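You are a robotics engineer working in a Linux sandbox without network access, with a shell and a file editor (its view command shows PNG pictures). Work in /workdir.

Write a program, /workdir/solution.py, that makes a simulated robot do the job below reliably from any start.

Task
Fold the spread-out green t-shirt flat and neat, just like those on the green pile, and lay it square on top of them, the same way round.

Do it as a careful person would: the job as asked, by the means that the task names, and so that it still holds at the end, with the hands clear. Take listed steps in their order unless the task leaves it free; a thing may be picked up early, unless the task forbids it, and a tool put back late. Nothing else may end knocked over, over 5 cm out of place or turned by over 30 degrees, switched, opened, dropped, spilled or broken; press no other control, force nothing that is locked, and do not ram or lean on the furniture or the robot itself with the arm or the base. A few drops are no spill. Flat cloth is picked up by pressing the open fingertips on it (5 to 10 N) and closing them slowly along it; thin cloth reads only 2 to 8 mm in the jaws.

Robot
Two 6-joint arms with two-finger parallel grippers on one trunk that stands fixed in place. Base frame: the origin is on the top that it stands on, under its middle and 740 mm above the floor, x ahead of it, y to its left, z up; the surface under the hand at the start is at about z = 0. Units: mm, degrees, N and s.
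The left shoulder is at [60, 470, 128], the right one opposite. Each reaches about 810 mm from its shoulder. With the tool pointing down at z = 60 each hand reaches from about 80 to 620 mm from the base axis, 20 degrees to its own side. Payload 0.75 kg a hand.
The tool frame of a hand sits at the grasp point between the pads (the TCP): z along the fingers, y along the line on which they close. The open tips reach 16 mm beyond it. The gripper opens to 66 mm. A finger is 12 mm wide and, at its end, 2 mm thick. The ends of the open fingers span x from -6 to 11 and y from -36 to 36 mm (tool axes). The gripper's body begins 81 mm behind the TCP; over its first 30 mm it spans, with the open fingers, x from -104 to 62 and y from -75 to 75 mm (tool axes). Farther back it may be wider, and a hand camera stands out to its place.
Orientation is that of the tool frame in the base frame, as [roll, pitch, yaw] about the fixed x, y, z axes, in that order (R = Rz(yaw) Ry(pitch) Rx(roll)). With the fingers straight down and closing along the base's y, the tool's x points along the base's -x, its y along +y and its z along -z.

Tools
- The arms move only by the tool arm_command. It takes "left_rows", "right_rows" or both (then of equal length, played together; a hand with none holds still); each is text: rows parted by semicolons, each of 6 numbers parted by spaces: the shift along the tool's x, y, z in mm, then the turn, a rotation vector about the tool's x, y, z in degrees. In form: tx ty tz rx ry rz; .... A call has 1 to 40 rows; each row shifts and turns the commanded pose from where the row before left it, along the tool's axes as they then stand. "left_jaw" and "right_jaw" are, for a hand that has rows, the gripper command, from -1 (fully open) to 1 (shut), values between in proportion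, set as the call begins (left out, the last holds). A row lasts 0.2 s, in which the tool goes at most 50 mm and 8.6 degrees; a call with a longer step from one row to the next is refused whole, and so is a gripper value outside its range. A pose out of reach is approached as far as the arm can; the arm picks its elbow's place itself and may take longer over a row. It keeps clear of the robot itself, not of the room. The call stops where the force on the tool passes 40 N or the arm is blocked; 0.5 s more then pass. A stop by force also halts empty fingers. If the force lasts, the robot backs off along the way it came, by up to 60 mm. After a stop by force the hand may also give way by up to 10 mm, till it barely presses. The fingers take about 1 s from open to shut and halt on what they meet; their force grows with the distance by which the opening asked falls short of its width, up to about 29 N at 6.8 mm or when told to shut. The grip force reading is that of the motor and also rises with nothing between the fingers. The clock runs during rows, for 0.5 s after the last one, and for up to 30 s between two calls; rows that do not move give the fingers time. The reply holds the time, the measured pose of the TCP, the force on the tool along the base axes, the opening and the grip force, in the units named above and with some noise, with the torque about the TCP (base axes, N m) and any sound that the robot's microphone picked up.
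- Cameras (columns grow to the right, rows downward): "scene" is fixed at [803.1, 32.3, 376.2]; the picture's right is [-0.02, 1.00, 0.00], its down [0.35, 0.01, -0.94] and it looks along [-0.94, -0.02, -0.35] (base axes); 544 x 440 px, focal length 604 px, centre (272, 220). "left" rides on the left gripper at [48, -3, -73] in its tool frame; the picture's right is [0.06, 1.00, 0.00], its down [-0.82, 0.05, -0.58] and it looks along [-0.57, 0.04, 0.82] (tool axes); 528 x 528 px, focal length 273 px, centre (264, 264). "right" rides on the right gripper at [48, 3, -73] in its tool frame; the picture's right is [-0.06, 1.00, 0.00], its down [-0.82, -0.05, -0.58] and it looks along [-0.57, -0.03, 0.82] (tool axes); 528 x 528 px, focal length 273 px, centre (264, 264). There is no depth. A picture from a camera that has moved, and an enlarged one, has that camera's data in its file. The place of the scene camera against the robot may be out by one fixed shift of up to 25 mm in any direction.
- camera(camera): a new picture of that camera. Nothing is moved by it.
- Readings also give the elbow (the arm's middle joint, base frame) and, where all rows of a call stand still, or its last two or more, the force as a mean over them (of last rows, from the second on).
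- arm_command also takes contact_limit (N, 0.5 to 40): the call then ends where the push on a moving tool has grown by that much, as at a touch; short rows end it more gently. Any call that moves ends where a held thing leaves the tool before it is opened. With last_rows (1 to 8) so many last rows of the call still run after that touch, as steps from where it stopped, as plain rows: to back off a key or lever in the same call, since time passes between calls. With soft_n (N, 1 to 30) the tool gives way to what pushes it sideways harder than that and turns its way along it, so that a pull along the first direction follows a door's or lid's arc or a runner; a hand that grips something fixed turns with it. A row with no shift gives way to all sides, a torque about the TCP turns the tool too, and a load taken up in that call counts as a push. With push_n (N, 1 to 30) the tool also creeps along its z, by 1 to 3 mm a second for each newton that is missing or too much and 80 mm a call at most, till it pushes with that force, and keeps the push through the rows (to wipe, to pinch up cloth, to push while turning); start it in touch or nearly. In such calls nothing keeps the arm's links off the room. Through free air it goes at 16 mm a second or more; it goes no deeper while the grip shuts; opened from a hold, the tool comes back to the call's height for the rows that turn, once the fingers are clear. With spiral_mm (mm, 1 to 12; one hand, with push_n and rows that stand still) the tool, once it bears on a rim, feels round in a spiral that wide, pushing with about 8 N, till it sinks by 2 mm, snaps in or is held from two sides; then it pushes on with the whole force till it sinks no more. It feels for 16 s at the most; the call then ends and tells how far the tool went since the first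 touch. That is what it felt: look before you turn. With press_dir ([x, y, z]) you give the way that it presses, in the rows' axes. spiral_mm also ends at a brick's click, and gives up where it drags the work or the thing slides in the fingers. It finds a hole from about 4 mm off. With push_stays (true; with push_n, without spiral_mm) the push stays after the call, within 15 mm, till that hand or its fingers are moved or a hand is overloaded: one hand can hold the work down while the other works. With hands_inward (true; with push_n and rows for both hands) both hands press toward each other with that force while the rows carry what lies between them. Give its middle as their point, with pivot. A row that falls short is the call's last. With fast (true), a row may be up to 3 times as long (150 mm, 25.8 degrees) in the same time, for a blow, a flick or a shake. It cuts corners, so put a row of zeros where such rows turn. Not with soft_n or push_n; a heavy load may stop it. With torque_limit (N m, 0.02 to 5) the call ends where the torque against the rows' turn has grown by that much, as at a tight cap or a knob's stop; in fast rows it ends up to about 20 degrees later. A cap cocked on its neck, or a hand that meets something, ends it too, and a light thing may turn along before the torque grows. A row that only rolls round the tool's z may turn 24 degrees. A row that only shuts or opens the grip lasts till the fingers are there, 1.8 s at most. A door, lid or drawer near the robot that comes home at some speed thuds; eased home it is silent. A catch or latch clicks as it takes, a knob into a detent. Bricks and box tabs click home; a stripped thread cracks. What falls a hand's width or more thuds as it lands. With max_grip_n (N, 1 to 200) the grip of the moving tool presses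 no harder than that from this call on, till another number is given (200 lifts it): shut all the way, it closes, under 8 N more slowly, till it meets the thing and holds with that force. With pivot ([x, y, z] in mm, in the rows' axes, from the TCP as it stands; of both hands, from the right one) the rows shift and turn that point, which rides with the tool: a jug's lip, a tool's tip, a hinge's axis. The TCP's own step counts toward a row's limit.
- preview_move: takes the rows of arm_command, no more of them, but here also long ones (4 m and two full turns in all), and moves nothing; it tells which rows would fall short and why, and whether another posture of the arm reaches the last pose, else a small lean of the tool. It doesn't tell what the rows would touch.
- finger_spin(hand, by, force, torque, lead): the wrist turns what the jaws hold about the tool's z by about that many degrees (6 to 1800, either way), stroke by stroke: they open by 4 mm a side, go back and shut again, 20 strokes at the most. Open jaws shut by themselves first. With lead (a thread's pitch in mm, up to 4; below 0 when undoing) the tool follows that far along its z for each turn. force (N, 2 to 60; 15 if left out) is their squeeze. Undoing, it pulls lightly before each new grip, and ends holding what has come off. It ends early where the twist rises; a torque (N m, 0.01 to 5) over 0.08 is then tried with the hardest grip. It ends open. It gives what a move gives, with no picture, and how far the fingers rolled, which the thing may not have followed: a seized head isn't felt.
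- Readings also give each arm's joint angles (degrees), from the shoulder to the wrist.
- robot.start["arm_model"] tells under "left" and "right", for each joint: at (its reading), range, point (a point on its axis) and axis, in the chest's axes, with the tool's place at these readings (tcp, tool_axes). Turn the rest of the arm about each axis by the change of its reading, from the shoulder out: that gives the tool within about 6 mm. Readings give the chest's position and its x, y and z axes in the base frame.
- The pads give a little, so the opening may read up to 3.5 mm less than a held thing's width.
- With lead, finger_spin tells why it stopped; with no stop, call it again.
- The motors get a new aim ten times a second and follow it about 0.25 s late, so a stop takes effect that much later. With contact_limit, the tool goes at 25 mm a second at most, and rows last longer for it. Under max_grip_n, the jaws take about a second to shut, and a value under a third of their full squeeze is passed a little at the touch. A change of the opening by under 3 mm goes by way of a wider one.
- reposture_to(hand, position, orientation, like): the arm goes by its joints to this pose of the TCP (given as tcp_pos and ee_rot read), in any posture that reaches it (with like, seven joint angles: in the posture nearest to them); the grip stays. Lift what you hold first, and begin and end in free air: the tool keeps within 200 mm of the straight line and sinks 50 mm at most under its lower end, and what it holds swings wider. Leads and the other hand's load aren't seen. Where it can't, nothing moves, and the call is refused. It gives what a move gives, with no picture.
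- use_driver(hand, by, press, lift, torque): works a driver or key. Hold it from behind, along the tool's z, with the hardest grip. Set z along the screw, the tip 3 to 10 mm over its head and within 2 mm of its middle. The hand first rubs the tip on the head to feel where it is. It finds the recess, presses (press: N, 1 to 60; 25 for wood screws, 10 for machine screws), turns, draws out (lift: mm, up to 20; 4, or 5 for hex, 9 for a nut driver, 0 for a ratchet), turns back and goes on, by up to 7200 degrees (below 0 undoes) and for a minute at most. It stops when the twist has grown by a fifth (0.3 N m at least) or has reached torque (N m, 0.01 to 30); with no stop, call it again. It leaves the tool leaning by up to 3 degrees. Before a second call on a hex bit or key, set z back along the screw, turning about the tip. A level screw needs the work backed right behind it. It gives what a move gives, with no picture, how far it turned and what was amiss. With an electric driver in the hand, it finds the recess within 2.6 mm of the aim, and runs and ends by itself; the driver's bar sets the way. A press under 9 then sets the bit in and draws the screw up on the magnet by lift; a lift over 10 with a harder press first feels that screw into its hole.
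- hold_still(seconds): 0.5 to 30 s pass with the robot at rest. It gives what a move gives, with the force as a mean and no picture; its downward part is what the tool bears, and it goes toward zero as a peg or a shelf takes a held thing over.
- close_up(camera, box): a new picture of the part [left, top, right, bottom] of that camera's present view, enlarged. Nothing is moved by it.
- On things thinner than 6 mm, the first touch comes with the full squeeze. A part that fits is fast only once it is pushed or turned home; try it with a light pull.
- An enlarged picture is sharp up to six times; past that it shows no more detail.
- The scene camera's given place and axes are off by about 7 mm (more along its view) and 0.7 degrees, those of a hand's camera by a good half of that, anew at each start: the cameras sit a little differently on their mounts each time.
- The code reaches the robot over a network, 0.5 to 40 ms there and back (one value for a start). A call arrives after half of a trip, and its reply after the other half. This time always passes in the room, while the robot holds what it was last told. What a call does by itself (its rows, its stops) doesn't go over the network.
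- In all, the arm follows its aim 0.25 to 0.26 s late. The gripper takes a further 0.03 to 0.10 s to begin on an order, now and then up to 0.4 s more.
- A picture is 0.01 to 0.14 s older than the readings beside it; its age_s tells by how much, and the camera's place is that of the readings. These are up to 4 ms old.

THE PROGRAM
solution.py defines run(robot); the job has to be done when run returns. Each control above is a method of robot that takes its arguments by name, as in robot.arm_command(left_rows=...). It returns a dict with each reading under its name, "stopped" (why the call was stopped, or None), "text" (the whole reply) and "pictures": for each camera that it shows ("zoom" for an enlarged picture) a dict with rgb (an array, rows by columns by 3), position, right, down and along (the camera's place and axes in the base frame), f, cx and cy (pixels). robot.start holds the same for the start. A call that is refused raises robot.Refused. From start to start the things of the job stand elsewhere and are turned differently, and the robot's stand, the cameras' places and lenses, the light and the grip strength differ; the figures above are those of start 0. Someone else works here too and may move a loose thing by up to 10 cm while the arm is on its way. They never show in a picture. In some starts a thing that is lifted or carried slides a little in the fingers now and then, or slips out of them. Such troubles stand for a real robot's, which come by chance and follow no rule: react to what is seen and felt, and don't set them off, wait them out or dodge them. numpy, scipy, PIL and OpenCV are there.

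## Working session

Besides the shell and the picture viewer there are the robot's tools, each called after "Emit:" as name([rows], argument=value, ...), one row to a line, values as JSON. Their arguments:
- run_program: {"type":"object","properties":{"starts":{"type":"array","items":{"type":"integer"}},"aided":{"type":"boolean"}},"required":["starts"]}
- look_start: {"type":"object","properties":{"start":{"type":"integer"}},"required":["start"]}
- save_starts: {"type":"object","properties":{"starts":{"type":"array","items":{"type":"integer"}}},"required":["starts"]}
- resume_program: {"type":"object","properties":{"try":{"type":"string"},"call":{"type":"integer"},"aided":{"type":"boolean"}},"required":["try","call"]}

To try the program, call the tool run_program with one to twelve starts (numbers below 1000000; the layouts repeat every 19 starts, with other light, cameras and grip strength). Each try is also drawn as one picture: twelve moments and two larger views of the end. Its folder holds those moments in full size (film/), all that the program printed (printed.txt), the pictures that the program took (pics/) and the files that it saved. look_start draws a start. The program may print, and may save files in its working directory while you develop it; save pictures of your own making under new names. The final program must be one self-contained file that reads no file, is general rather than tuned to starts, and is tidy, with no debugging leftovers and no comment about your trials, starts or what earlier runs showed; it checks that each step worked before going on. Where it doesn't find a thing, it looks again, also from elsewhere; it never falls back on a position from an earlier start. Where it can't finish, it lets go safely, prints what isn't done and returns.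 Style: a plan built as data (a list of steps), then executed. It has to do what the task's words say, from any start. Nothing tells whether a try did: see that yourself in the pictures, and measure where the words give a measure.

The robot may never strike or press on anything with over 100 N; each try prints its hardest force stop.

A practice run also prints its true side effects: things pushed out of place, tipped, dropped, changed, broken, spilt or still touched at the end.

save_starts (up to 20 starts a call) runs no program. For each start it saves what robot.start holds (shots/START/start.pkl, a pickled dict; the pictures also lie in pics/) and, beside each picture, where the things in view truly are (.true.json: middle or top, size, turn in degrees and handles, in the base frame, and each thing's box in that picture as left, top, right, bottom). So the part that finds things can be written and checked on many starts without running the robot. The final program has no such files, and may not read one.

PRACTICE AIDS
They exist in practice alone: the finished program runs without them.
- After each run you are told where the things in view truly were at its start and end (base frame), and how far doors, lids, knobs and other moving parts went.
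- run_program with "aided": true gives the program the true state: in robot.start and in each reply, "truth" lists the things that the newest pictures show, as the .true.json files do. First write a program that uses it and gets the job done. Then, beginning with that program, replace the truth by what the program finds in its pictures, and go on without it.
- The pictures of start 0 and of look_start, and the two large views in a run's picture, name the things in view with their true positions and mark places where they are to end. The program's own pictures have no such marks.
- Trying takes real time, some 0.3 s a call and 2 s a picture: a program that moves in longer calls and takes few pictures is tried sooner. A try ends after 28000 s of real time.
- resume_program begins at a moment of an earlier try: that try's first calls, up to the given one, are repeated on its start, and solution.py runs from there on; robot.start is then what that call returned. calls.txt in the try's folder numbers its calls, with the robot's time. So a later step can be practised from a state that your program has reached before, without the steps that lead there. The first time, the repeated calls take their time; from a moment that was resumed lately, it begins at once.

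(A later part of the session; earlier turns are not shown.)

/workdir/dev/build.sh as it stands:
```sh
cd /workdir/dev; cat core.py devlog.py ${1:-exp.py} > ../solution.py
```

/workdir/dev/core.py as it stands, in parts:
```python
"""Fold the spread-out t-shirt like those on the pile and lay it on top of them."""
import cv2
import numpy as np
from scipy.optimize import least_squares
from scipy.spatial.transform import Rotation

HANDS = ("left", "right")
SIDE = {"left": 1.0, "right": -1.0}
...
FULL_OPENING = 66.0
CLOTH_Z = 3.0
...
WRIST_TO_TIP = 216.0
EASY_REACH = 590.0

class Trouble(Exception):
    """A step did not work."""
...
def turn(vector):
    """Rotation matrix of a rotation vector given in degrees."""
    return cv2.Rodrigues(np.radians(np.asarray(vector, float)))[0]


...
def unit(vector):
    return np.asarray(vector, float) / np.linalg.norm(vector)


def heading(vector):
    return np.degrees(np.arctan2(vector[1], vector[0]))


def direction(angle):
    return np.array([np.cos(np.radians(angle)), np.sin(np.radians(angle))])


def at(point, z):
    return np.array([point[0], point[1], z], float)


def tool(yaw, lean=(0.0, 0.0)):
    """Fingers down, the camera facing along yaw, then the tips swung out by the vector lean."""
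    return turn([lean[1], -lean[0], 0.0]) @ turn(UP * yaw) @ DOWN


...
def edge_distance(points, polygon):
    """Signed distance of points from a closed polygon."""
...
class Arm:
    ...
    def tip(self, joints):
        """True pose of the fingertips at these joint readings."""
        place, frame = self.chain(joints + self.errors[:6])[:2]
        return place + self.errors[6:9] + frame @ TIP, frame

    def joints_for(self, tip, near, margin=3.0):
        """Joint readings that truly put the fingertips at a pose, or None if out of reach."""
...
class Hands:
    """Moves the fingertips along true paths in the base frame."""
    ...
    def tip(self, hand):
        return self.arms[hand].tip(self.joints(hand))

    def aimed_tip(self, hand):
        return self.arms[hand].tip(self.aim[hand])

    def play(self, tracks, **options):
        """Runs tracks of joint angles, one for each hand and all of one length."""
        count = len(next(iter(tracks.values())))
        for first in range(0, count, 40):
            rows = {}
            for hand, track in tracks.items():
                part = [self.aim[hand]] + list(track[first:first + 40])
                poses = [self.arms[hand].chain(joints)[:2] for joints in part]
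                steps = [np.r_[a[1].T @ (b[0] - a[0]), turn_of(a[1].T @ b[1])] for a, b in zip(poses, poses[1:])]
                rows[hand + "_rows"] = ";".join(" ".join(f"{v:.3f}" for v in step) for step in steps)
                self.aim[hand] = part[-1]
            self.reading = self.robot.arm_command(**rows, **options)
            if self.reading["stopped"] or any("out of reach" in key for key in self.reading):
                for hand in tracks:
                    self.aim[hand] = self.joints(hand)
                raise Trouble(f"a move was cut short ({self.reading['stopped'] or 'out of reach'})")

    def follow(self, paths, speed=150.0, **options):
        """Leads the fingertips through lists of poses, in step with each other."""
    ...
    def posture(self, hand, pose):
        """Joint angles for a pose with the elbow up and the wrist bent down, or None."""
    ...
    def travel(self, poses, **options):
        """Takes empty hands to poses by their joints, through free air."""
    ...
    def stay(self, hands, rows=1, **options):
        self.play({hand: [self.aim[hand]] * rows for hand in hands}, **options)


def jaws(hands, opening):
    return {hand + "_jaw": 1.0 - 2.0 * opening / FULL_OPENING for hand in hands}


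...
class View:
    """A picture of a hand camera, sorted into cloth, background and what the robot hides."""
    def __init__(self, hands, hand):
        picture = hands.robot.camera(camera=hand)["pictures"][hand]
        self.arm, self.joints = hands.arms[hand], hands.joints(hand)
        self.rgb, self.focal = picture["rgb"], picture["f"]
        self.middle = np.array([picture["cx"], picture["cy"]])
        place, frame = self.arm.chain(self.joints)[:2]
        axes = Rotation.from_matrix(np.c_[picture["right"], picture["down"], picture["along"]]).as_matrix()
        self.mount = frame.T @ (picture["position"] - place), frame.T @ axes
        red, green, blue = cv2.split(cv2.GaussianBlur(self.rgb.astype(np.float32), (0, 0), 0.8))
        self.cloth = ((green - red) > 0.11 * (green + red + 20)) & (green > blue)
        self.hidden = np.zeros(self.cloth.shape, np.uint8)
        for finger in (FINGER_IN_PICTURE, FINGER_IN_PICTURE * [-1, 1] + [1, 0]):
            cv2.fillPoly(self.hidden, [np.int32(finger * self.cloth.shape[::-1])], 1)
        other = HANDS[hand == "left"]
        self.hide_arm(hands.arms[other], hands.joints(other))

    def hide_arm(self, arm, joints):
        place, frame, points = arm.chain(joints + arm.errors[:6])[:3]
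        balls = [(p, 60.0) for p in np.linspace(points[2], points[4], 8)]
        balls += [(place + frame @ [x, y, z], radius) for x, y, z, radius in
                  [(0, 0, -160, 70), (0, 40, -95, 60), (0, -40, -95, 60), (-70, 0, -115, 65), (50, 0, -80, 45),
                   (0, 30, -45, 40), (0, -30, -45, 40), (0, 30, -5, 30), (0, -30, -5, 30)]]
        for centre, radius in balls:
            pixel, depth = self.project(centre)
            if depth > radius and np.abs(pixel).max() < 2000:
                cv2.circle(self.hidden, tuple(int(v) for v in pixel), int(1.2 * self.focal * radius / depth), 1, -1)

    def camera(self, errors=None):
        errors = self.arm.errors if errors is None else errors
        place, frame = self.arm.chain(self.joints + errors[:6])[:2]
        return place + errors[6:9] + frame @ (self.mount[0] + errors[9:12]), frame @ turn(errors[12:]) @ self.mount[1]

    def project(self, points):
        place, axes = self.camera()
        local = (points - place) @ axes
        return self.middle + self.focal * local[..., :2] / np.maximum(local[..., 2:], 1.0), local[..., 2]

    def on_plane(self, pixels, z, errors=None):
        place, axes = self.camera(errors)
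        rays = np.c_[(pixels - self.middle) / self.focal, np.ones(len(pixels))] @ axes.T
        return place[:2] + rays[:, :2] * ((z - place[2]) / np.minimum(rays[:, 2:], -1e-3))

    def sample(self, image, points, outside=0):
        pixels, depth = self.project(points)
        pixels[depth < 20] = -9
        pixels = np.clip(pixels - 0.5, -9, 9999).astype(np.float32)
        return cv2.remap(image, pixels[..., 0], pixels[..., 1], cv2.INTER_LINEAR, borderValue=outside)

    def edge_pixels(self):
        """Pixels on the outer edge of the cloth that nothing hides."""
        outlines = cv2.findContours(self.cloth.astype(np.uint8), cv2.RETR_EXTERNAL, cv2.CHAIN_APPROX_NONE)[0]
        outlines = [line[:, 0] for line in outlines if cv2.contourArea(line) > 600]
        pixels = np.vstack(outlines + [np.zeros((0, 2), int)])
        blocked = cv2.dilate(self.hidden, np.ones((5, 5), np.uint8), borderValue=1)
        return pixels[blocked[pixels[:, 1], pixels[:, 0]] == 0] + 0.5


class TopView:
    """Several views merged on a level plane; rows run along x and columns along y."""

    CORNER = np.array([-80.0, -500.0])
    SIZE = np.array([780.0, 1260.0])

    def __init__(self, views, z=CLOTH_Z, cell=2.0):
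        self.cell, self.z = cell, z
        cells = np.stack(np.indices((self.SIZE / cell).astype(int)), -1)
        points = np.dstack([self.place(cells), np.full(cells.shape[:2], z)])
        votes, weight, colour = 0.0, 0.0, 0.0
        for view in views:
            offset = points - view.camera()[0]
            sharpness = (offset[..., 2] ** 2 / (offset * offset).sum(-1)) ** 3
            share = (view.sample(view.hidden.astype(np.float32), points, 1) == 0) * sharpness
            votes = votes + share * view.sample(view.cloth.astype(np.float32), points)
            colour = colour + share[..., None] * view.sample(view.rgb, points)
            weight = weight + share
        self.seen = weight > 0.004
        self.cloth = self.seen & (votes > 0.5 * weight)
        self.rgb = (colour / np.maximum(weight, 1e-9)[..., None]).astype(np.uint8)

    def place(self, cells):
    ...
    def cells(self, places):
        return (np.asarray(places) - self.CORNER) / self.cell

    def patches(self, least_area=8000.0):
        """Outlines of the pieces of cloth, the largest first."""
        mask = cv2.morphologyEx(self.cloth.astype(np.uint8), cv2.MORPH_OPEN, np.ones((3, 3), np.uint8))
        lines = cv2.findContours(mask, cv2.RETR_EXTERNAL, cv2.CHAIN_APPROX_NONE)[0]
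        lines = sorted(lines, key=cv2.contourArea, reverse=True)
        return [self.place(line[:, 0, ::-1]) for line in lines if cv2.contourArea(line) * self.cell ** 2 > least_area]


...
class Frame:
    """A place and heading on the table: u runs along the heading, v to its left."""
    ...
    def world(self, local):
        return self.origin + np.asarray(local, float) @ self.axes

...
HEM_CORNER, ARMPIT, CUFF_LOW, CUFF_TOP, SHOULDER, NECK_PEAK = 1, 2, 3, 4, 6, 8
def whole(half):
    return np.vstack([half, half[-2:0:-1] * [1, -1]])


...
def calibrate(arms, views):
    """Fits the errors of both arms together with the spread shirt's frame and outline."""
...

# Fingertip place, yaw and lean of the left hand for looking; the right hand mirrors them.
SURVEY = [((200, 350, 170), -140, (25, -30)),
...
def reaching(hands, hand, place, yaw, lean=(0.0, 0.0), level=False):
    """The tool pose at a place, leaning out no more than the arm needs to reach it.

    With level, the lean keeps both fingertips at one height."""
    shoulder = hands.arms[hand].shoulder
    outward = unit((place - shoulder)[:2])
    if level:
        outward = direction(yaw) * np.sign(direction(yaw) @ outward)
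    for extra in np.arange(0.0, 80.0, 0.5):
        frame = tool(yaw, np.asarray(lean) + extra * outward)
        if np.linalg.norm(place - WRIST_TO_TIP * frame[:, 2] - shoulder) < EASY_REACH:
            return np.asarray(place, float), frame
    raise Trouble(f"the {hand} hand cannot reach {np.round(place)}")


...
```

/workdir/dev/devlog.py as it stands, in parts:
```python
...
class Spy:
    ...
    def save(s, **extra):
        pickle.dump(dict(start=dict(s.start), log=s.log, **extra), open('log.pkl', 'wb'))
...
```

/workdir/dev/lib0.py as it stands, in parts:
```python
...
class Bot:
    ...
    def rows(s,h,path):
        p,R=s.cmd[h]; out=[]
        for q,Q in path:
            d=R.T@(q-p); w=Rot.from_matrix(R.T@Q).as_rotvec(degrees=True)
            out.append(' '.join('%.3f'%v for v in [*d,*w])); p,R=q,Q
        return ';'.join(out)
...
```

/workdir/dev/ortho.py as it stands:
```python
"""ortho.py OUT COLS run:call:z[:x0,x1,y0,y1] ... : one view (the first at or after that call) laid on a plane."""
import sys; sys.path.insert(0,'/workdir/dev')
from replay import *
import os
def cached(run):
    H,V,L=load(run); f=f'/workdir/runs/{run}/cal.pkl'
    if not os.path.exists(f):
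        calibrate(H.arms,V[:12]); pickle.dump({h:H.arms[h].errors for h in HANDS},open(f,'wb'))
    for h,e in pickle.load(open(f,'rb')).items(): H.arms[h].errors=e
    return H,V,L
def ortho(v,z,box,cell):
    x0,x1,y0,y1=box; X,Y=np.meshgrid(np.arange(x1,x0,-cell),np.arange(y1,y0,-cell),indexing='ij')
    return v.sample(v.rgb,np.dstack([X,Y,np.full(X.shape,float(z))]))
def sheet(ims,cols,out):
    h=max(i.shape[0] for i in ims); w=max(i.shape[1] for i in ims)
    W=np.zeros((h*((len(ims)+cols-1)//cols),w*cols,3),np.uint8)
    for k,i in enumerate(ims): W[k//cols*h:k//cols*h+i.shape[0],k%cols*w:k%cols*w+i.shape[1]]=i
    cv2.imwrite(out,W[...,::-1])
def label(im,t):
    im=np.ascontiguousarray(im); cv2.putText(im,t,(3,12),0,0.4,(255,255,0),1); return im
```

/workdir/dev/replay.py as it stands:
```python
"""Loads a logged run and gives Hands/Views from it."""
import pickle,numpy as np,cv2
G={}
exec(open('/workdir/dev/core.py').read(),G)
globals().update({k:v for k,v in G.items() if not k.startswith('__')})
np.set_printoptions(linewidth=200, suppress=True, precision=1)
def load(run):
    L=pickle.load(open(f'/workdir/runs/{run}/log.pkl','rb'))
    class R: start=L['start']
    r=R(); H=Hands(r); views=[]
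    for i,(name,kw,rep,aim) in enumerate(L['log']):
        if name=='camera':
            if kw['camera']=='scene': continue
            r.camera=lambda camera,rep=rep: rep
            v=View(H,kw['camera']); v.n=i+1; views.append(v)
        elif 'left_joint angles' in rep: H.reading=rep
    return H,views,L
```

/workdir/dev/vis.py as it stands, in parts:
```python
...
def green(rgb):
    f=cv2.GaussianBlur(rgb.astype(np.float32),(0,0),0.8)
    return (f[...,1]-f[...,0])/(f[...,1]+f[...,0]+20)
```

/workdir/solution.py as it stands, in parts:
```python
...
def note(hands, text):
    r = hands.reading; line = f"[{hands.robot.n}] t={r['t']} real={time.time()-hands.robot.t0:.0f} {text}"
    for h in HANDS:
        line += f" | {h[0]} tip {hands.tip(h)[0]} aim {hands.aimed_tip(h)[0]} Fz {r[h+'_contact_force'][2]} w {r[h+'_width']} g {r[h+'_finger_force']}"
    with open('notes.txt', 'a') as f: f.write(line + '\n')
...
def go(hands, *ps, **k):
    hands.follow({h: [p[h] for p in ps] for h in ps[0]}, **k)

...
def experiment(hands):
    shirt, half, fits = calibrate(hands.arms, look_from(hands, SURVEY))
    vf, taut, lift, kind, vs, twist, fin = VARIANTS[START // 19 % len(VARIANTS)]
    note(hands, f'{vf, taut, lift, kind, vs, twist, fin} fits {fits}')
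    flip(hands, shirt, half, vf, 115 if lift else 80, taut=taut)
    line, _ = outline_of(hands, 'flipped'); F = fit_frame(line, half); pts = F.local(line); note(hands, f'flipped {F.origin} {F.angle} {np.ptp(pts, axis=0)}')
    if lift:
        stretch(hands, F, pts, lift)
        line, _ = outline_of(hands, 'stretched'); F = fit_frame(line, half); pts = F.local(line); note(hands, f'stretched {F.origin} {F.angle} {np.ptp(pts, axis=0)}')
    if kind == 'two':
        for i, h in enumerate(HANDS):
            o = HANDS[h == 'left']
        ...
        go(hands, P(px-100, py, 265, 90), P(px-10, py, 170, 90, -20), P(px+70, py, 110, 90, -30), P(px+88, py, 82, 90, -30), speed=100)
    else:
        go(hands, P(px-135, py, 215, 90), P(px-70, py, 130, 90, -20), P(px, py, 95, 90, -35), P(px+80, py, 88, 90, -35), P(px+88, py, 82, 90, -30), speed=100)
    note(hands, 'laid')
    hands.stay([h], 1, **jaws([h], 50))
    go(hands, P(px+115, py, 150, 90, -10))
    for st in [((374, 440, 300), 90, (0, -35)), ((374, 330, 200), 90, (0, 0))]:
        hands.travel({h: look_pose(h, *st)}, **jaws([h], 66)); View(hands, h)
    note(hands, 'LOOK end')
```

```bash
cd /workdir; sed -n 6,30p runs/011_start118/notes.txt | sed 's/real=[0-9]* //; s/  */ /g' | cut -c1-200; python3 - <<'E'
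import pickle
L=pickle.load(open('/workdir/runs/011_start118/log.pkl','rb'))
r=L['log'][-1]; print({k:v for k,v in r[1].items() if 'rows' not in k}); print([ (k,v) for k,v in r[2].items() if 'reach' in k or 'joint angles' in k]); print(r[3])
E
cat > dev/looks.py <<'E'
"""looks.py OUT run... : one row for each run with a picture of each look."""
import sys; sys.path.insert(0,'/workdir/dev')
from ortho import *
import re
out=sys.argv[1]; names=sys.argv[2].split(','); rows=[]
BOX={'flipped':(3,(30,560,-290,290),2.0),'stretched':(3,(30,560,-290,290),2.0),'side0':(8,(30,560,-290,200),2.0),'side1':(8,(30,530,-140,140),1.5),'bundle':(18,(30,340,-140,140),1.1),'end':(85,(230,520,375,645),0.9)}
for run in sys.argv[3:]:
    H,V,L=cached(run); notes=open(f'/workdir/runs/{run}/notes.txt').read(); ims=[]
    for name in names:
        if name=='hang':
            f=f'/workdir/runs/{run}/hang.png'
            ims.append(cv2.resize(cv2.imread(f)[:330,100:430,::-1],(290,290)) if os.path.exists(f) else np.zeros((10,290,3),np.uint8)); continue
        m=re.findall(r'\[(\d+)\][^\n]*LOOK '+name.rstrip('2')+' ',notes); z,box,cell=BOX[name.rstrip('2')]
        if not m: ims.append(np.zeros((10,int(np.ceil((box[3]-box[2])/cell)),3),np.uint8)); continue
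        vs=[v for v in V if v.n<=int(m[-1])]
        if name=='end2': im=cv2.resize(vs[-1].rgb[150:400,140:390],(300,300))
        else: im=ortho(vs[-2],z,box,cell)
        ims.append(label(im,run[4:]+' '+name))
    h=max(i.shape[0] for i in ims); rows.append(np.hstack([np.pad(i,((0,h-i.shape[0]),(0,0),(0,0))) for i in ims]))
w=rows[0].shape[1]; sheet(rows,max(1,1700//w) if len(rows)>1 else 1,f'/workdir/pics/{out}.png'); print('ok')
E
python3 dev/looks.py a flipped,side0,side1,bundle,hang,end 011_start23 && python3 dev/looks.py b flipped,stretched 011_start118 && python3 - <<'E'
from PIL import Image
a,b=Image.open('/workdir/pics/a.png'),Image.open('/workdir/pics/b.png'); W=Image.new('RGB',(a.width,a.height+b.height)); W.paste(a,(0,0)); W.paste(b,(0,a.height)); W.save('/workdir/pics/a.png')
E
```

```text
[34] t=50.2 LOOK flipped | l tip [398.2 300.2 383.6] aim [400. 300. 390.] Fz -6.6 w 66.1 g 0.1 | r tip [ 397.5 -298.7 384.6] aim [ 400. -300. 390.] Fz -6.7 w 65.8 g 0.0
[34] t=50.2 flipped [113.6 3.6] 0.44526692272736124 [428.6 460.5] | l tip [398.2 300.2 383.6] aim [400. 300. 390.] Fz -6.6 w 66.1 g 0.1 | r tip [ 397.5 -298.7 384.6] aim [ 400. -300. 390.] Fz -6.7 w 6
[37] t=59.6 hover | l tip [141.9 106.2 10.6] aim [141.2 104. 11.1] Fz 3.0 w 31.8 g 0.1 | r tip [141.6 -99.2 9.4] aim [141.5 -98. 11. ] Fz 2.9 w 31.8 g 0.0
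[38] t=61.5 pressed | l tip [142.2 104.5 5.7] aim [141.2 104. 11.1] Fz 8.8 w 31.8 g 0.0 | r tip [142.4 -97. 2.5] aim [141.5 -98. 11. ] Fz 11.4 w 31.5 g 0.1
[39] t=63.0 shut | l tip [143.7 105.6 6. ] aim [141.2 104. 11.1] Fz 10.7 w 2.4 g 33.3 | r tip [144.6 -96.8 2.6] aim [141.5 -98. 11. ] Fz 10.2 w 1.8 g 32.8
[40] t=66.4 stretched 54 | l tip [ 90.2 109.8 8.7] aim [ 89.5 108.6 10. ] Fz 2.8 w 2.4 g 32.8 | r tip [ 91.4 -100.3 10.1] aim [ 90.5 -99.8 10. ] Fz 3.5 w 1.8 g 32.9
[48] t=76.9 LOOK stretched | l tip [399.1 301.4 383.9] aim [400. 300. 390.] Fz -5.9 w 65.5 g 0.0 | r tip [ 400.5 -300.4 382.3] aim [ 400. -300. 390.] Fz -6.3 w 66.1 g 0.0
[48] t=76.9 stretched [70. 0.] 4.374999999999993 [446.7 462.2] | l tip [399.1 301.4 383.9] aim [400. 300. 390.] Fz -5.9 w 65.5 g 0.0 | r tip [ 400.5 -300.4 382.3] aim [ 400. -300. 390.] Fz -6.3 w 66.1
[51] t=84.4 hover | l tip [460.8 181. 10.2] aim [462.9 176.8 14.8] Fz 1.2 w 30.4 g 0.0 | r tip [132.2 210.3 19.9] aim [137. 213.8 30. ] Fz -0.2 w 30.1 g 0.1
[52] t=86.3 pressed | l tip [463.2 178.4 3.4] aim [462.9 176.8 14.8] Fz 12.4 w 30.1 g 0.2 | r tip [133.4 221.7 6. ] aim [137. 213.8 30. ] Fz 3.8 w 30.1 g 0.0
[53] t=91.0 TROUBLE a move was cut short (out of reach) | l tip [461.5 174.6 3.6] aim [461.5 174.6 3.6] Fz 9.7 w 2.1 g 32.8 | r tip [138.8 225.7 5.9] aim [138.8 225.7 5.9] Fz 9.0 w 2.8 g 32.6
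{'push_n': 7.0, 'left_jaw': 1.0, 'right_jaw': 1.0}
[('left_joint angles', [36.4, 35.6, 0.0, 77.7, 0.1, 68.3, 42.5]), ('right_joint angles', [83.4, 69.8, 0.0, 16.0, 1.6, 67.8, 0.5]), ('right hand out of reach, approached as far as the arm can', 'row 2 (row 2: joint 2 at its end (1 is at the shoulder); short by 0.0 mm and 0.0 degrees)')]
{'left': array([36.15054475, 34.68900954, 76.9026416 , -0.19036007, 70.12819102,
       42.867775  ]), 'right': array([83.37757504, 60.56773652, 29.57114422,  1.74708135, 63.81706007,
        0.40047808])}
ok
ok
```

View /workdir/pics/a.png

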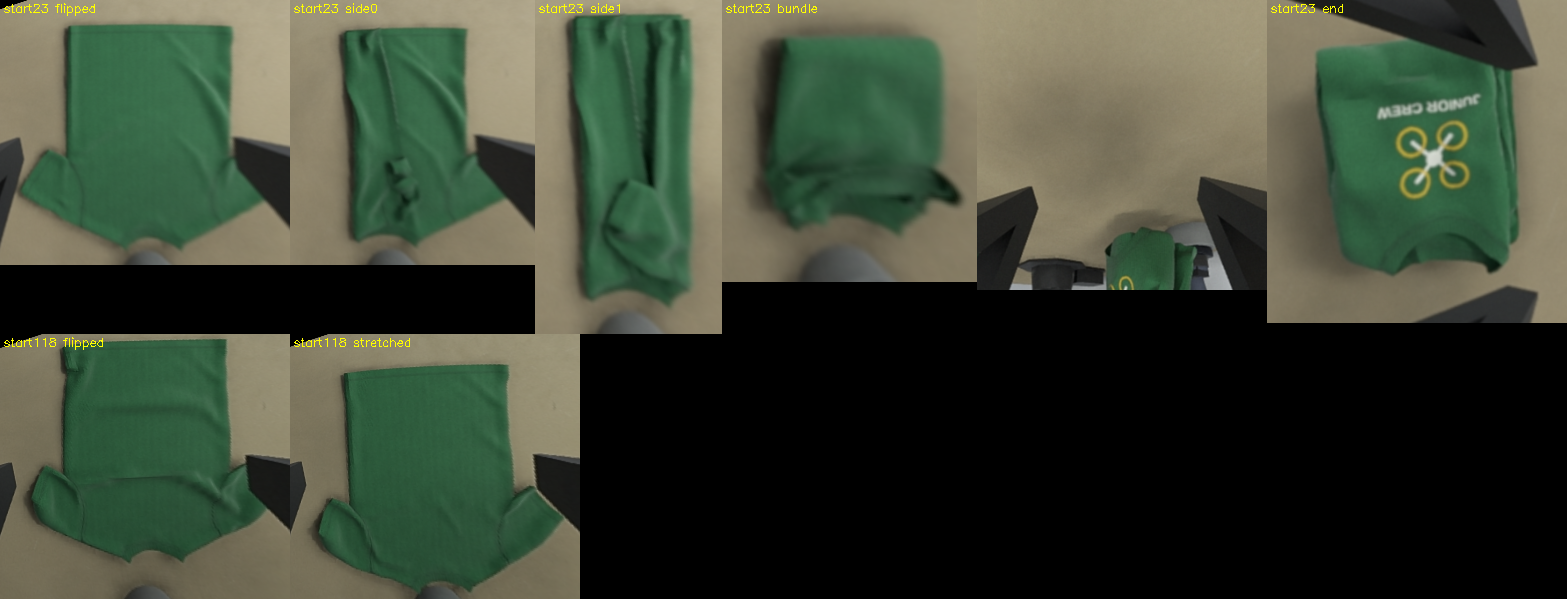

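```bash
cd /workdir/dev; grep -v "hover\|pressed" ../runs/011_start23/notes.txt | sed 's/real=[0-9]* //; s/  */ /g' | cut -c1-190 | tail -n 15; cp core.py core_v1.py; python3 - <<'E'
s=open('core.py').read()
s=s[:s.index('# Fingertip place, yaw and lean of the left hand')]
s=s.replace("EASY_REACH = 590.0","EASY_REACH = 580.0")
s=s.replace('''import cv2
import numpy as np
from scipy.optimize import least_squares
''','''from collections import namedtuple

import cv2
import numpy as np
from scipy.optimize import least_squares
from scipy.spatial import cKDTree
''')
s=s.replace('''        self.hidden = np.zeros(self.cloth.shape, np.uint8)
''','''        self.print = self.enclosed() & (red > 0.62 * green) & (red > 0.8 * np.median(np.r_[green[self.cloth], 255]))
        self.hidden = np.zeros(self.cloth.shape, np.uint8)
''')
s=s.replace('''    def hide_arm(self, arm, joints):''','''    def outlines(self):
        lines = cv2.findContours(self.cloth.astype(np.uint8), cv2.RETR_EXTERNAL, cv2.CHAIN_APPROX_NONE)[0]
        return [line[:, 0] for line in lines if cv2.contourArea(line) > 600]

    def enclosed(self):
        """All that lies well within the outlines of the cloth."""
        filled = cv2.fillPoly(np.zeros(self.cloth.shape, np.uint8), self.outlines(), 1)
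        return cv2.erode(filled, np.ones((9, 9), np.uint8)) > 0

    def hide_points(self, points):
        pixels, depth = self.project(points)
        if (depth > 20).sum() > 2:
            cv2.fillConvexPoly(self.hidden, cv2.convexHull(np.int32(np.clip(pixels[depth > 20], -9e3, 9e3))), 1)

    def hide_arm(self, arm, joints):''')
s=s.replace('''        outlines = cv2.findContours(self.cloth.astype(np.uint8), cv2.RETR_EXTERNAL, cv2.CHAIN_APPROX_NONE)[0]
        outlines = [line[:, 0] for line in outlines if cv2.contourArea(line) > 600]
        pixels = np.vstack(outlines + [np.zeros((0, 2), int)])
''','''        pixels = np.vstack(self.outlines() + [np.zeros((0, 2), int)])
''')
s=s.replace("return cv2.remap(image, pixels[..., 0], pixels[..., 1], cv2.INTER_LINEAR, borderValue=outside)","return cv2.remap(np.float32(image), pixels[..., 0], pixels[..., 1], cv2.INTER_LINEAR, borderValue=outside)")
s=s.replace("votes, weight, colour = 0.0, 0.0, 0.0","votes, weight = 0.0, 0.0")
s=s.replace("view.sample(view.hidden.astype(np.float32), points, 1)","view.sample(view.hidden, points, 1)").replace("view.sample(view.cloth.astype(np.float32), points)","view.sample(view.cloth, points)")
s=s.replace("            colour = colour + share[..., None] * view.sample(view.rgb, points)\n","").replace("        self.rgb = (colour / np.maximum(weight, 1e-9)[..., None]).astype(np.uint8)\n","")
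s=s.replace("def __init__(self, views, z=CLOTH_Z, cell=2.0):\n        self.cell, self.z = cell, z","def __init__(self, views, z=CLOTH_Z, cell=2.0, agreement=0.5):\n        self.cell = cell").replace("votes > 0.5 * weight","votes > agreement * weight")
s=s.replace("SIZE = np.array([780.0, 1260.0])","SIZE = np.array([780.0, 1300.0])")
open('core.py','w').write(s)
E
cat > steps.py <<'E'
def fit_outline(points, polygon, frame, turning=True):
    """The frame near the given one in which the points lie best on the polygon."""
    def moved(x):
        return Frame(frame.origin + x[:2], frame.angle + 0.3 * x[2] * turning)

    def misses(x):
        return np.r_[edge_distance(moved(x - 100).local(points), polygon), 0.01 * (x - 100)]

    x = np.full(3, 100.0)
    for spread in (25.0, 5.0):
        x = least_squares(misses, x, loss="cauchy", f_scale=spread).x
    return moved(x - 100)


def extreme(points, way):
    return points[np.argmax(points @ np.asarray(way, float))]


def edge_at(points, through, way):
    """The last of the outline's points on the line that runs through a point in a way."""
    way = unit(way)
    near = points[np.abs((points - through) @ [-way[1], way[0]]) < 2.5]
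    if not len(near):
        raise Trouble("the cloth does not lie where it should")
    return extreme(near, way)


# ---------------------------------------------------------------- looking

# Fingertip place, yaw and lean of the left hand for looking; the right hand mirrors them.
SURVEY = [((200, 350, 170), -140, (25, -30)),
          ((460, 320, 210), -120, (15, 0)),
          ((450, 330, 190), -90, (-20, -40)),
          ((190, 210, 180), -90, (35, 10)),
          ((190, 340, 190), -20, (-30, -25)),
          ((190, 340, 380), -10, (0, -25))]
OVERVIEW = [((400, 300, 390), -170, (10, -25)), ((190, 340, 380), -10, (0, -25))]


def look_pose(hand, place, yaw, lean):
    side = SIDE[hand]
    return np.array(place) * [1, side, 1], tool(side * yaw, np.array(lean) * [1, side])


def look_from(hands, stations):
    views = []
    for station in stations:
        hands.travel({hand: look_pose(hand, *station) for hand in HANDS}, **jaws(HANDS, FULL_OPENING))
        views += [View(hands, hand) for hand in HANDS]
    return views


def look_down_on(hands, hand, place, offsets=((0, -110), (0, 110))):
    """Views straight down from both sides of a place."""
    views = []
    for offset in offsets:
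        yaw = -90.0 * np.sign(offset[1])
        pose = at(place + offset, 370), tool(yaw, -35 * direction(yaw))
        if hands.posture(hand, pose) is not None:
            hands.travel({hand: pose}, **jaws([hand], FULL_OPENING))
            views.append(View(hands, hand))
    if len(views) < 2:
        raise Trouble("the pile is out of reach")
    return views


def find_print(views, near):
    """The height at which the views agree on the print of a shirt, and the print's points."""
    grid = near + (np.stack(np.indices((160, 160)), -1) - 80) * 1.5
    masks = [cv2.GaussianBlur(np.float32(view.print), (0, 0), 1.0) for view in views]

    def agreed(z):
        points = np.dstack([grid, np.full(grid.shape[:2], z)])
        return np.prod([view.sample(mask, points) for view, mask in zip(views, masks)], 0) ** (1 / len(views))

    height = max(np.arange(16.0, 150.0), key=lambda z: agreed(z).sum())
    points = grid[agreed(height) > 0.4]
    if len(points) < 80:
        raise Trouble("no folded shirt shows its print there")
    return height, points


class Pile:
    """The top of the pile: u runs from its middle toward the fold, away from the collar."""

    def __init__(self, views, near):
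        self.top, self.print = find_print(views, near)
        mark = self.print.mean(0)
        patches = TopView(views, self.top - 8, 1.5, agreement=0.9).patches()
        patches = [line for line in patches if cv2.pointPolygonTest(np.float32(line), tuple(mark), False) > 0]
        if not patches:
            raise Trouble("the pile's outline is not clear")
        middle, _, angle = cv2.minAreaRect(np.float32(patches[0]))
        angle = max(angle + np.arange(-360, 360, 90), key=lambda a: direction(a) @ (mark - middle))
        self.frame = Frame(middle, (angle + 180) % 360 - 180)
        self.length, self.width = np.ptp(self.frame.local(patches[0]), axis=0)
        if not (150 < self.length < 300 and 130 < self.width < 260):
            raise Trouble("what was taken for the pile is not the size of a folded shirt")

    def box(self, margin):
        corners = np.array([[1, 1], [1, -1], [-1, -1], [-1, 1]]) * (np.array([self.length, self.width]) / 2 + margin)
        return np.array([at(corner, z) for corner in self.frame.world(corners) for z in (0, self.top)])


# ---------------------------------------------------------------- handling cloth

# A pinch across the cloth's edge: the inner finger lands a bite inside it, the outer one on the table.
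Grip = namedtuple("Grip", "edge inward yaw opening bite lean z", defaults=(0.0, CLOTH_Z))
PRESS = 7.0
EMPTY = 0.7


def reaching(hands, hand, place, yaw, lean=(0.0, 0.0), level=False):
    """The tool pose at a place, leaning out no more than the arm needs to reach it.

    With level, the lean keeps both fingertips at one height."""
    shoulder = hands.arms[hand].shoulder
    outward = unit((place - shoulder)[:2])
    if level:
        outward = direction(yaw) * np.sign(direction(yaw) @ outward)
    for extra in np.arange(0.0, 80.0, 0.5):
        frame = tool(yaw, np.asarray(lean) + extra * outward)
        if np.linalg.norm(place - WRIST_TO_TIP * frame[:, 2] - shoulder) < EASY_REACH:
            return np.asarray(place, float), frame
    raise Trouble(f"the {hand} hand cannot reach {np.round(place)}")


def move(hands, *stages, **options):
    """Leads the hands through stages, each of which gives a pose for every moving hand."""
    hands.follow({hand: [stage[hand] for stage in stages] for hand in stages[0]}, **options)


def grip_pose(hands, hand, grip, height):
    place = at(grip.edge + grip.inward * (grip.bite - grip.opening / 2), grip.z + height)
    return reaching(hands, hand, place, grip.yaw, grip.lean * direction(grip.yaw), level=height < 40)


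def sighted(view, grip, outline):
    """The grip moved onto the edge that a close view shows, if the cloth still lies as it did."""
    points = view.on_plane(view.edge_pixels(), grip.z)
    points = points[np.linalg.norm(points - grip.edge, axis=1) < 130]
    across = (points - grip.edge) @ grip.inward
    beside = (points - grip.edge) @ [-grip.inward[1], grip.inward[0]]
    close = across[(np.abs(beside) < 6) & (np.abs(across) < 20)]
    miss = np.percentile(cKDTree(outline).query(points)[0], 75) if len(close) else np.inf
    note(None, f"sighted {view.arm.hand} n {len(points)} miss {miss:.1f} shift {np.median(close) if len(close) else 99:.1f}")
    if miss > 14:
        raise Trouble("the shirt has been moved")
    return grip._replace(edge=grip.edge + np.median(close) * grip.inward)


def pinch(hands, grips, outline):
    """Pinches the cloth's edge at the grips; gives the points of the cloth that the fingertips hold."""
    hands.travel({hand: grip_pose(hands, hand, grip, 70) for hand, grip in grips.items()}, **jaws(grips, FULL_OPENING))
    grips = {hand: sighted(View(hands, hand), grip, outline) for hand, grip in grips.items()}
    above = {hand: grip_pose(hands, hand, grip, 26) for hand, grip in grips.items()}
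    openings = {key: value for hand, grip in grips.items() for key, value in jaws([hand], grip.opening).items()}
    move(hands, above, speed=100.0, **openings)
    close = {}
    for hand, grip in grips.items():
        place, frame = grip_pose(hands, hand, grip, 9)
        shortfall = np.clip(above[hand][0] - hands.tip(hand)[0], -10, [10, 10, 4])
        close[hand] = place + shortfall - 8 * frame[:, 2] * [1, 1, 0], frame
    move(hands, close, speed=60.0)
    note(hands, "hover")
    for _ in range(5):
        hands.stay(grips, 6, push_n=PRESS)
        note(hands, "pressed")
        if all(hands.reading[hand + "_contact_force"][2] > PRESS for hand in grips):
            break
    held = {hand: hands.tip(hand)[0][:2] + grip.inward * grip.opening / 2 for hand, grip in grips.items()}
    hands.stay(grips, 2, push_n=PRESS, **jaws(grips, 0))
    note(hands, "shut")
    for hand in grips:
        hands.settle_aim(hand)
    check_held(hands, grips)
    return held


def check_held(hands, holding):
    for hand in holding:
        if hands.reading[hand + "_width"] < EMPTY:
            raise Trouble(f"the {hand} hand holds no cloth")


def carry(hands, *stages, **options):
    move(hands, *stages, **options)
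    check_held(hands, stages[0])


def let_go(hands, holding, opening, away):
    """Opens the jaws a little, draws them off the cloth's edge and lifts them."""
    hands.stay(holding, 1, **jaws(holding, opening))
    stages = [{}, {}]
    for hand in holding:
        place, frame = hands.aimed_tip(hand)
        lean = np.degrees(np.arccos(min(1.0, -frame[2, 2]))) * frame[:2, 2] / max(np.hypot(*frame[:2, 2]), 1e-6)
        yaw = heading(-(turn([-lean[1], lean[0], 0.0]) @ frame)[:, 0])
        for stage, height in zip(stages, (22, 80)):
            stage[hand] = reaching(hands, hand, place + at(away, height), yaw, lean)
    move(hands, *stages)


# Share of the way and of the height along which an edge is laid over.
ARC = [(0.06, 0.25), (0.28, 0.75), (0.5, 1.0), (0.72, 0.8), (0.94, 0.3), (1.0, 0.0)]
Lay = namedtuple("Lay", "end height yaw lean", defaults=((0.0, 0.0),))


def fold_over(hands, grips, lays, low):
    """Takes the pinched edge over in an arc to where it is to lie and lets it go."""
    starts = {hand: hands.tip(hand)[0][:2] for hand in grips}

    def pose(hand, share, lift):
        grip, lay = grips[hand], lays[hand]
        place = at(starts[hand] + share * (lay.end - starts[hand]), CLOTH_Z + low * share + lift * lay.height)
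        lean = (1 - share) * grip.lean * direction(grip.yaw) + share * np.asarray(lay.lean)
        return reaching(hands, hand, place, grip.yaw + share * (lay.yaw - grip.yaw), lean)

    stages = [{hand: pose(hand, *point) for hand in grips} for point in ARC]
    carry(hands, *stages[:2], speed=110.0)
    carry(hands, *stages[2:], speed=110.0)
    note(hands, "down")
    let_go(hands, grips, 24, 8 * unit(sum(lays[hand].end - starts[hand] for hand in grips)))


# ---------------------------------------------------------------- the job

NECK_X = 52.0
PILE_GAP = 70.0
FAR_REACH = 700.0


class Job:
    """What is known of the shirt and the pile.

    Once the shirt lies face down, its frame has the origin at the collar and u running to the hem."""

    def __init__(self, hands):
        self.hands = hands
        self.frame = self.half = self.outline = self.pile = None

    @property
    def length(self):
        return self.half[NECK_PEAK, 0]

    @property
    def face_down_outline(self):
        return whole(self.half) * [-1, 1] + [self.length, 0]

    def points(self):
        return self.frame.local(self.outline)

    def way(self, angle):
        return direction(self.frame.angle + angle)

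    def look(self, name, z=CLOTH_Z):
        """Finds the outline of the shirt on the table."""
        views = look_from(self.hands, OVERVIEW[:1])
        for view in views:
            view.hide_points(self.pile.box(10))
        patches = TopView(views, z, 1.5, agreement=0.7).patches()
        note(self.hands, "LOOK " + name)
        if not patches:
            raise Trouble("the shirt is not to be seen")
        self.outline = patches[0]

    def find_pile(self, near):
        self.pile = Pile(look_down_on(self.hands, "left", near), near)
        note(None, f"pile {self.pile.frame.origin} {self.pile.frame.angle:.1f} {self.pile.length:.0f} {self.pile.width:.0f} {self.pile.top}")


def survey(job):
    views = look_from(job.hands, SURVEY)
    job.frame, job.half, fits = calibrate(job.hands.arms, views)
    note(job.hands, f"fits {fits}")
    if np.sort(fits)[-2] > 3.0:
        raise Trouble("the views of the shirt do not agree")
    corners = job.frame.world(whole(job.half))
    job.outline = np.vstack([np.linspace(a, b, 200) for a, b in zip(corners, np.roll(corners, -1, 0))])
    for view in views:
        view.hidden[view.sample_polygon(corners, 12)] = 1
    patches = TopView(views, 40.0, 4.0, agreement=0.7).patches()
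    if not patches:
        raise Trouble("the pile is not to be seen")
    job.find_pile(np.array(cv2.minAreaRect(np.float32(patches[0]))[0]))


def turn_over(job):
    """Hangs the shirt from its shoulders and lays it face down with the collar toward the robot."""
    hands, shirt = job.hands, job.frame
    top_edge = job.half[CUFF_TOP:NECK_PEAK][::-1]
    v = job.half[HEM_CORNER, 1] + T['v']
    u = np.interp(v, top_edge[:, 1], top_edge[:, 0])
    grips = {hand: Grip(shirt.world([u, SIDE[hand] * v]), job.way(180 + SIDE[hand] * 12),
                        shirt.angle - SIDE[hand] * 78, 40, 27) for hand in HANDS}
    held = pinch(hands, grips, job.outline)
    span = np.linalg.norm(held["left"] - held["right"]) / 2
    middle = min(0.0, job.pile.box(0)[:, 1].min() - PILE_GAP - job.half[HEM_CORNER, 1])
    start = (held["left"] + held["right"]) / 2
    end = NECK_X + job.length - u

    def stage(x, z, lean, share=1.0, taut=T['taut']):
        line = Frame((x, start[1] + share * (middle - start[1])), (1 - share) * shirt.angle)
        return {hand: reaching(hands, hand, at(line.world([0, SIDE[hand] * (span + taut)]), z),
                               line.angle - SIDE[hand] * 90, (lean, 0)) for hand in HANDS}

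    carry(hands, stage(start[0] + 10, 50, 0, 0.0, 0.0))
    carry(hands, stage(start[0], 200, 25, 0.4), stage(start[0] + 20, 330, 50), stage(end + u + 30, u + 25, 72))
    note(hands, "up")
    carry(hands, stage(end + u / 2 + 50, u / 2 + 20, 45), stage(end + 60, 50, 25), stage(end + 5, 30, 25))
    move(hands, stage(end, 12, 25, taut=T['slack']), speed=80.0)
    let_go(hands, HANDS, 30, (-8, 0))
    job.frame = Frame((NECK_X, middle), 0.0)
    job.look("flipped")
    find_face_down(job)


def find_face_down(job, folded=()):
    """Sets the frame on the parts of the face-down shirt that are not folded yet."""
    points = job.outline[::3]
    for hand in folded:
        points = points[SIDE[hand] * job.frame.local(points)[:, 1] < job.pile.width / 2 - 25]
    body = fit_outline(points, job.face_down_outline, job.frame)
    local = body.local(points)
    collar = fit_outline(points[(local[:, 0] < 90) & (np.abs(local[:, 1]) < 150)], job.face_down_outline, body, False)
    job.frame = Frame(collar.origin, heading(body.world([job.length - 60, 0]) - collar.origin))
    miss = np.abs(edge_distance(local, job.face_down_outline))
    note(None, f"face down {job.frame.origin} {job.frame.angle:.1f} body {body.origin} size {np.ptp(job.points(), axis=0)} miss {np.percentile(miss, [50, 80, 95])}")


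def fold_side(job, hand):
    """Folds a side with its sleeve onto the back: the near hand takes the hem, the other one the sleeve."""
    hands, frame, points = job.hands, job.frame, job.points()
    side, other = SIDE[hand], HANDS[hand == "left"]
    line = job.pile.width / 2
    hem = edge_at(points, extreme(points, (1, side)) - [18, 0], (0, side))
    for v in np.arange(min(T['vs'], (side * points[:, 1]).max() - 25), line, -3.0):
        sleeve = edge_at(points, (0, side * v), (-1, 0))
        if np.linalg.norm(frame.world(sleeve) - hands.arms[other].shoulder[:2]) < FAR_REACH:
            break
    grips = {hand: Grip(frame.world(hem), job.way(-side * 90), frame.angle, 36, 23),
             other: Grip(frame.world(sleeve), job.way(-side * 18), frame.angle + side * 72, 38, 25)}
    held = {key: frame.local(point) for key, point in pinch(hands, grips, job.outline).items()}
    lays = {}
    for key, pull, twist in ((hand, 0, 0), (other, -5, T['twist'])):
        u, v = held[key] * [1, side]
        lays[key] = Lay(frame.world([u + pull, side * (2 * line + T['allow'] - v)]), v - line + 5, grips[key].yaw - side * twist)
    fold_over(hands, grips, lays, 16)
    job.look("side0" if hand == "left" else "side1", 6.0)
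    if hand == "left":
        find_face_down(job, [hand])
    points = job.points()
    note(None, f"edges {[[round(s * edge_at(points, (u, 0), (0, s))[1]) for u in range(40, 425, 40)] for s in (1, -1)]}")


def fold_hem(job):
    """Folds the lower half up onto the back."""
    hands, frame, points = job.hands, job.frame, job.points()
    corners = {hand: extreme(points, (1, SIDE[hand])) for hand in HANDS}
    edges = {hand: edge_at(points, corner - [0, SIDE[hand] * 15], (1, 0)) for hand, corner in corners.items()}
    gap = edges["left"][1] - edges["right"][1]
    lean = 26 + 0.35 * max(0.0, 154 - gap)
    grips = {hand: Grip(frame.world(edges[hand]), job.way(180 + SIDE[hand] * 25), frame.angle - SIDE[hand] * 65,
                        42, 27, lean, 6.0) for hand in HANDS}
    held = {hand: frame.local(point) for hand, point in pinch(hands, grips, job.outline).items()}
    span = max((held["left"][1] - held["right"][1]) / 2 + T['spread'], 70)
    strip = points[points[:, 0] < job.pile.length]
    middle = np.mean([edge_at(strip, (u, 0), (0, side))[1] for u in (60, 100, 140, 180) for side in (1, -1)])
    u = 2 * job.pile.length + T['hem'] - np.mean([point[0] for point in held.values()])
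    lays = {hand: Lay(frame.world([u, middle + SIDE[hand] * span]), 200, grips[hand].yaw, (25, -SIDE[hand] * lean))
            for hand in HANDS}
    fold_over(hands, grips, lays, 26)
    job.look("bundle", 12.0)
    points = job.points()
    note(None, f"bundle u {points[:, 0].min():.0f} {points[:, 0].max():.0f} edges {[[round(s * edge_at(points, (u, 0), (0, s))[1]) for u in range(40, 205, 20)] for s in (1, -1)]}")


def lay_on_pile(job):
    """Hangs the folded shirt from the middle of its fold, turns it round and draws it onto the pile."""
    hands, frame, points, hand = job.hands, job.frame, job.points(), "left"
    job.find_pile(job.pile.frame.origin)
    pile = job.pile
    length = points[:, 0].max()
    middle = np.mean([edge_at(points, (length - back, 0), (0, side))[1] for back in (30, 60, 90, 120) for side in (1, -1)])
    grip = Grip(frame.world(edge_at(points, (0, middle), (1, 0))), job.way(180), frame.angle - 90, 60, T['bite'], 0.0, 12.0)
    pinch(hands, {hand: grip}, job.outline)
    start = frame.local(hands.tip(hand)[0])
    yaw = pile.frame.angle + 90

    def over_table(back, z):
        return {hand: reaching(hands, hand, at(frame.world(start - [back, 0]), z), grip.yaw)}

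    def over_pile(u, z, lean=0.0, v=0.0, yaw=yaw):
        return {hand: reaching(hands, hand, at(pile.frame.world([u, v]), pile.top + z), yaw, -lean * pile.frame.axes[0])}

    carry(hands, over_table(15, 60), over_table(80, 170), over_table(90, 270))
    near = -pile.length / 2
    end = length / 2 - T['end']
    carry(hands, over_pile(near + 10, length + 30, v=-200, yaw=yaw - 60), over_pile(near - 20, length + 40), speed=100.0)
    hands.stay([hand], 5)
    move(hands, over_pile(near - 20, length - 70), speed=80.0)
    carry(hands, over_pile(near + 45, 68, 20), over_pile(0, 33, 35), over_pile(end - 15, 26, 35), speed=100.0)
    short = np.array([end, 0]) - pile.frame.local(hands.tip(hand)[0]) - [15, 0]
    carry(hands, over_pile(end + short[0], 20, 30, short[1]), speed=60.0)
    note(hands, "laid")
    let_go(hands, [hand], 44, 22 * pile.frame.axes[0])
    views = look_down_on(hands, hand, pile.frame.origin)
    note(hands, "LOOK end")
    height, points = find_print(views, pile.frame.origin)
    note(None, f"END height {height - pile.top} print shift {pile.frame.local(points).mean(0) - pile.frame.local(pile.print).mean(0)}")


PLAN = [("find the shirt and the pile", survey),
        ("turn the shirt face down", turn_over),
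        ("fold the left side in", lambda job: fold_side(job, "left")),
        ("fold the right side in", lambda job: fold_side(job, "right")),
        ("fold the hem up", fold_hem),
        ("lay the shirt on the pile", lay_on_pile)]
E
python3 - <<'E'
s=open('/workdir/dev/core.py').read()
s=s.replace('''    def play(self, tracks''','''    def settle_aim(self, hand):
        """A push leaves the aim shifted along the tool by as much as the tool has crept."""
        place, frame = self.aimed_tip(hand)
        crept = (self.tip(hand)[0] - place) @ frame[:, 2]
        joints = self.arms[hand].joints_for((place + crept * frame[:, 2], frame), self.aim[hand], 0.0)
        self.aim[hand] = self.joints(hand) if joints is None else joints

    def play(self, tracks''')
open('/workdir/dev/core.py','w').write(s)
s=open('/workdir/dev/steps.py').read()
s=s.replace('''    for view in views:
        view.hidden[view.sample_polygon(corners, 12)] = 1
    patches = TopView(views, 40.0, 4.0, agreement=0.7).patches()
''','''    top = TopView(views, 30.0, 4.0, agreement=0.7)
    top.erase(corners, 30.0)
    patches = top.patches()
''')
open('/workdir/dev/steps.py','w').write(s)
s=open('/workdir/dev/core.py').read()
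s=s.replace('''    def patches(self''','''    def erase(self, polygon, margin):
        """Takes away the cloth within a polygon and a margin round it."""
        corners, mask = [np.int32(self.cells(polygon)[:, ::-1].round())], self.cloth.astype(np.uint8)
        self.cloth = cv2.polylines(cv2.fillPoly(mask, corners, 0), corners, True, 0, int(2 * margin / self.cell)) > 0

    def patches(self''')
open('/workdir/dev/core.py','w').write(s)
E
cat > devlog.py <<'E'


import os, time, pickle, traceback
np.set_printoptions(linewidth=200, suppress=True, precision=1)
START = int(os.getcwd().split('start')[-1].split('_')[0]) if 'start' in os.getcwd() else -1
RESUME = None
SPY = None
class Spy:
    def __init__(s, robot):
        s.r = robot; s.start = robot.start; s.Refused = robot.Refused; s.log = []; s.hands = None; s.n = 0; s.t0 = time.time(); s.old = []
        if RESUME:
            L = pickle.load(open(f'/workdir/runs/{RESUME[0]}/log.pkl', 'rb')); s.start = L['start']; s.old = L['log'][:RESUME[1]]
            global START; START = int(RESUME[0].split('start')[1].split('_')[0])
    def __getattr__(s, name):
        def call(**kw):
            if s.n < len(s.old):
                assert s.old[s.n][0] == name, (s.n, name, s.old[s.n][0])
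                if s.old[s.n][1] != kw: print('replay differs at', s.n + 1)
                r = s.old[s.n][2]
            else: r = getattr(s.r, name)(**kw)
            s.n += 1
            s.log.append((name, kw, dict(r), {h: q.copy() for h, q in s.hands.aim.items()} if s.hands else None))
            return r
        return call
    def save(s, **extra):
        pickle.dump(dict(start=dict(s.start), log=s.log, **extra), open('log.pkl', 'wb'))
def note(hands, text):
    line = f"[{SPY.n}] {text} "
    if hands:
        r = hands.reading; line += f"t={r['t']} real={time.time()-SPY.t0:.0f}"
        for h in HANDS:
            if hands.tip(h)[0][2] < 300 or 'up' in text: line += f" | {h[0]} {hands.tip(h)[0]} aim {hands.aimed_tip(h)[0]} Fz {r[h+'_contact_force'][2]} w {r[h+'_width']}"
    with open('notes.txt', 'a') as f: f.write(' '.join(line.split()).replace('[ ', '[') + ' \n')
def scene(hands, name):
    rgb = hands.robot.camera(camera='scene')['pictures']['scene']['rgb']; cv2.imwrite(name + '.png', rgb[..., ::-1])
def run(robot):
    global SPY
    SPY = Spy(robot); hands = SPY.hands = Hands(SPY); job = Job(hands)
    T.update(variant(START)); note(None, f'T {variant(START)}')
    try:
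        for name, step in PLAN: step(job)
    except Trouble as e: print('TROUBLE', name, e); note(hands, f'TROUBLE {e}')
    except Exception: print(traceback.format_exc()[-400:])
    finally: SPY.save(errors={h: hands.arms[h].errors for h in HANDS})
E
cat > exp.py <<'E'
T = dict(v=27, taut=4, slack=-3, vs=220, twist=130, allow=2, spread=4, hem=35, bite=42, end=14)
def variant(start):
    k = start % 19
    return dict(v=[27, 22, 32][k % 3], taut=[4, 8][k % 2])
E
echo 'cd /workdir/dev; cat core.py steps.py devlog.py exp.py > ../solution.py' > build.sh; sh build.sh; python3 -c "import ast;ast.parse(open('/workdir/solution.py').read())"
```

```text
[34] t=49.4 LOOK flipped | l tip [398.1 300.5 383.7] aim [400. 300. 390.] Fz -7.2 w 65.8 g 0.1 | r tip [ 399.8 -301.8 387.4] aim [ 400. -300. 390.] Fz -7.6 w 65.8 g 0.1
[34] t=49.4 flipped [69.1 1. ] 0.1084656702924343 [441.2 493.5] | l tip [398.1 300.5 383.7] aim [400. 300. 390.] Fz -7.2 w 65.8 g 0.1 | r tip [ 399.8 -301.8 387.4] aim [ 400. -300. 390.] Fz 
[39] t=60.1 shut | l tip [488.2 148.1 3.5] aim [489.8 150.9 14.2] Fz 7.8 w 2.2 g 33.2 | r tip [174. 229. 5.2] aim [165.4 221.8 11.2] Fz 8.1 w 2.2 g 32.6
[40] t=64.6 s0 down | l tip [485.1 52.9 11.5] aim [488.7 51.1 19. ] Fz 2.7 w 2.2 g 33.0 | r tip [171. -26.1 8.2] aim [169.5 -28.8 19. ] Fz 0.5 w 2.2 g 32.3
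[48] t=75.2 LOOK side0 | l tip [399.8 301.4 383.7] aim [400. 300. 390.] Fz -7.4 w 65.5 g 0.0 | r tip [ 399.3 -297.3 380.9] aim [ 400. -300. 390.] Fz -7.1 w 65.8 g 0.1
[53] t=86.2 shut | l tip [ 177.9 -223.1 12.3] aim [ 169. -218.7 19. ] Fz 9.9 w 1.9 g 33.0 | r tip [ 483.1 -131.2 2.3] aim [ 486.5 -140.9 16.3] Fz 9.2 w 2.2 g 33.3
[54] t=90.8 s1 down | l tip [171.6 29.7 11.3] aim [173. 30.4 19. ] Fz 5.1 w 1.6 g 33.5 | r tip [483.6 -56. 13.1] aim [485.3 -57.9 19. ] Fz 2.6 w 2.2 g 33.0
[62] t=100.9 LOOK side1 | l tip [397.6 300.1 382.8] aim [400. 300. 390.] Fz -6.3 w 65.5 g 0.1 | r tip [ 398.5 -298. 382. ] aim [ 400. -300. 390.] Fz -6.5 w 65.8 g 0.0
[67] t=110.0 shut | l tip [497.3 58.8 8.3] aim [502.7 67. 17. ] Fz 9.5 w 2.9 g 33.0 | r tip [502.1 -45.2 7. ] aim [505.8 -60.3 15.9] Fz 9.8 w 3.1 g 33.2
[68] t=116.0 s2 down | l tip [144.1 76.6 29.4] aim [145.8 79.1 29. ] Fz 3.2 w 2.9 g 32.9 | r tip [142.5 -73.3 30.4] aim [146.1 -76.9 29. ] Fz 3.7 w 2.9 g 32.8
[76] t=126.4 LOOK bundle | l tip [397.3 299.4 383.2] aim [400. 300. 390.] Fz -6.7 w 66.0 g 0.0 | r tip [ 398.9 -298.3 382.4] aim [ 400. -300. 390.] Fz -7.6 w 66.0 g 0.1
[76] t=126.4 bundle [219.2 186. ] | l tip [397.3 299.4 383.2] aim [400. 300. 390.] Fz -6.7 w 66.0 g 0.0 | r tip [ 398.9 -298.3 382.4] aim [ 400. -300. 390.] Fz -7.6 w 66.0 g 0.1
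[81] t=135.5 shut | l tip [282. -6.5 11.3] aim [289.4 -5. 22.7] Fz 9.6 w 8.2 g 27.7 | r tip [ 400.3 -298.4 383.2] aim [ 400. -300. 390.] Fz -2.3 w 66.0 g 0.0
[87] t=151.7 laid | l tip [456.8 512. 76.1] aim [462. 509. 82.] Fz 3.7 w 7.2 g 24.6 | r tip [ 388.2 -188.4 124.7] aim [ 390. -190. 130.] Fz 2.4 w 66.0 g 0.0
[93] t=158.0 LOOK end | l tip [370.2 331.2 202.3] aim [374. 330. 200.] Fz 3.9 w 66.0 g 0.1 | r tip [ 387.9 -188.3 124. ] aim [ 390. -190. 130.] Fz 0.9 w 66.0 g 0.1
```

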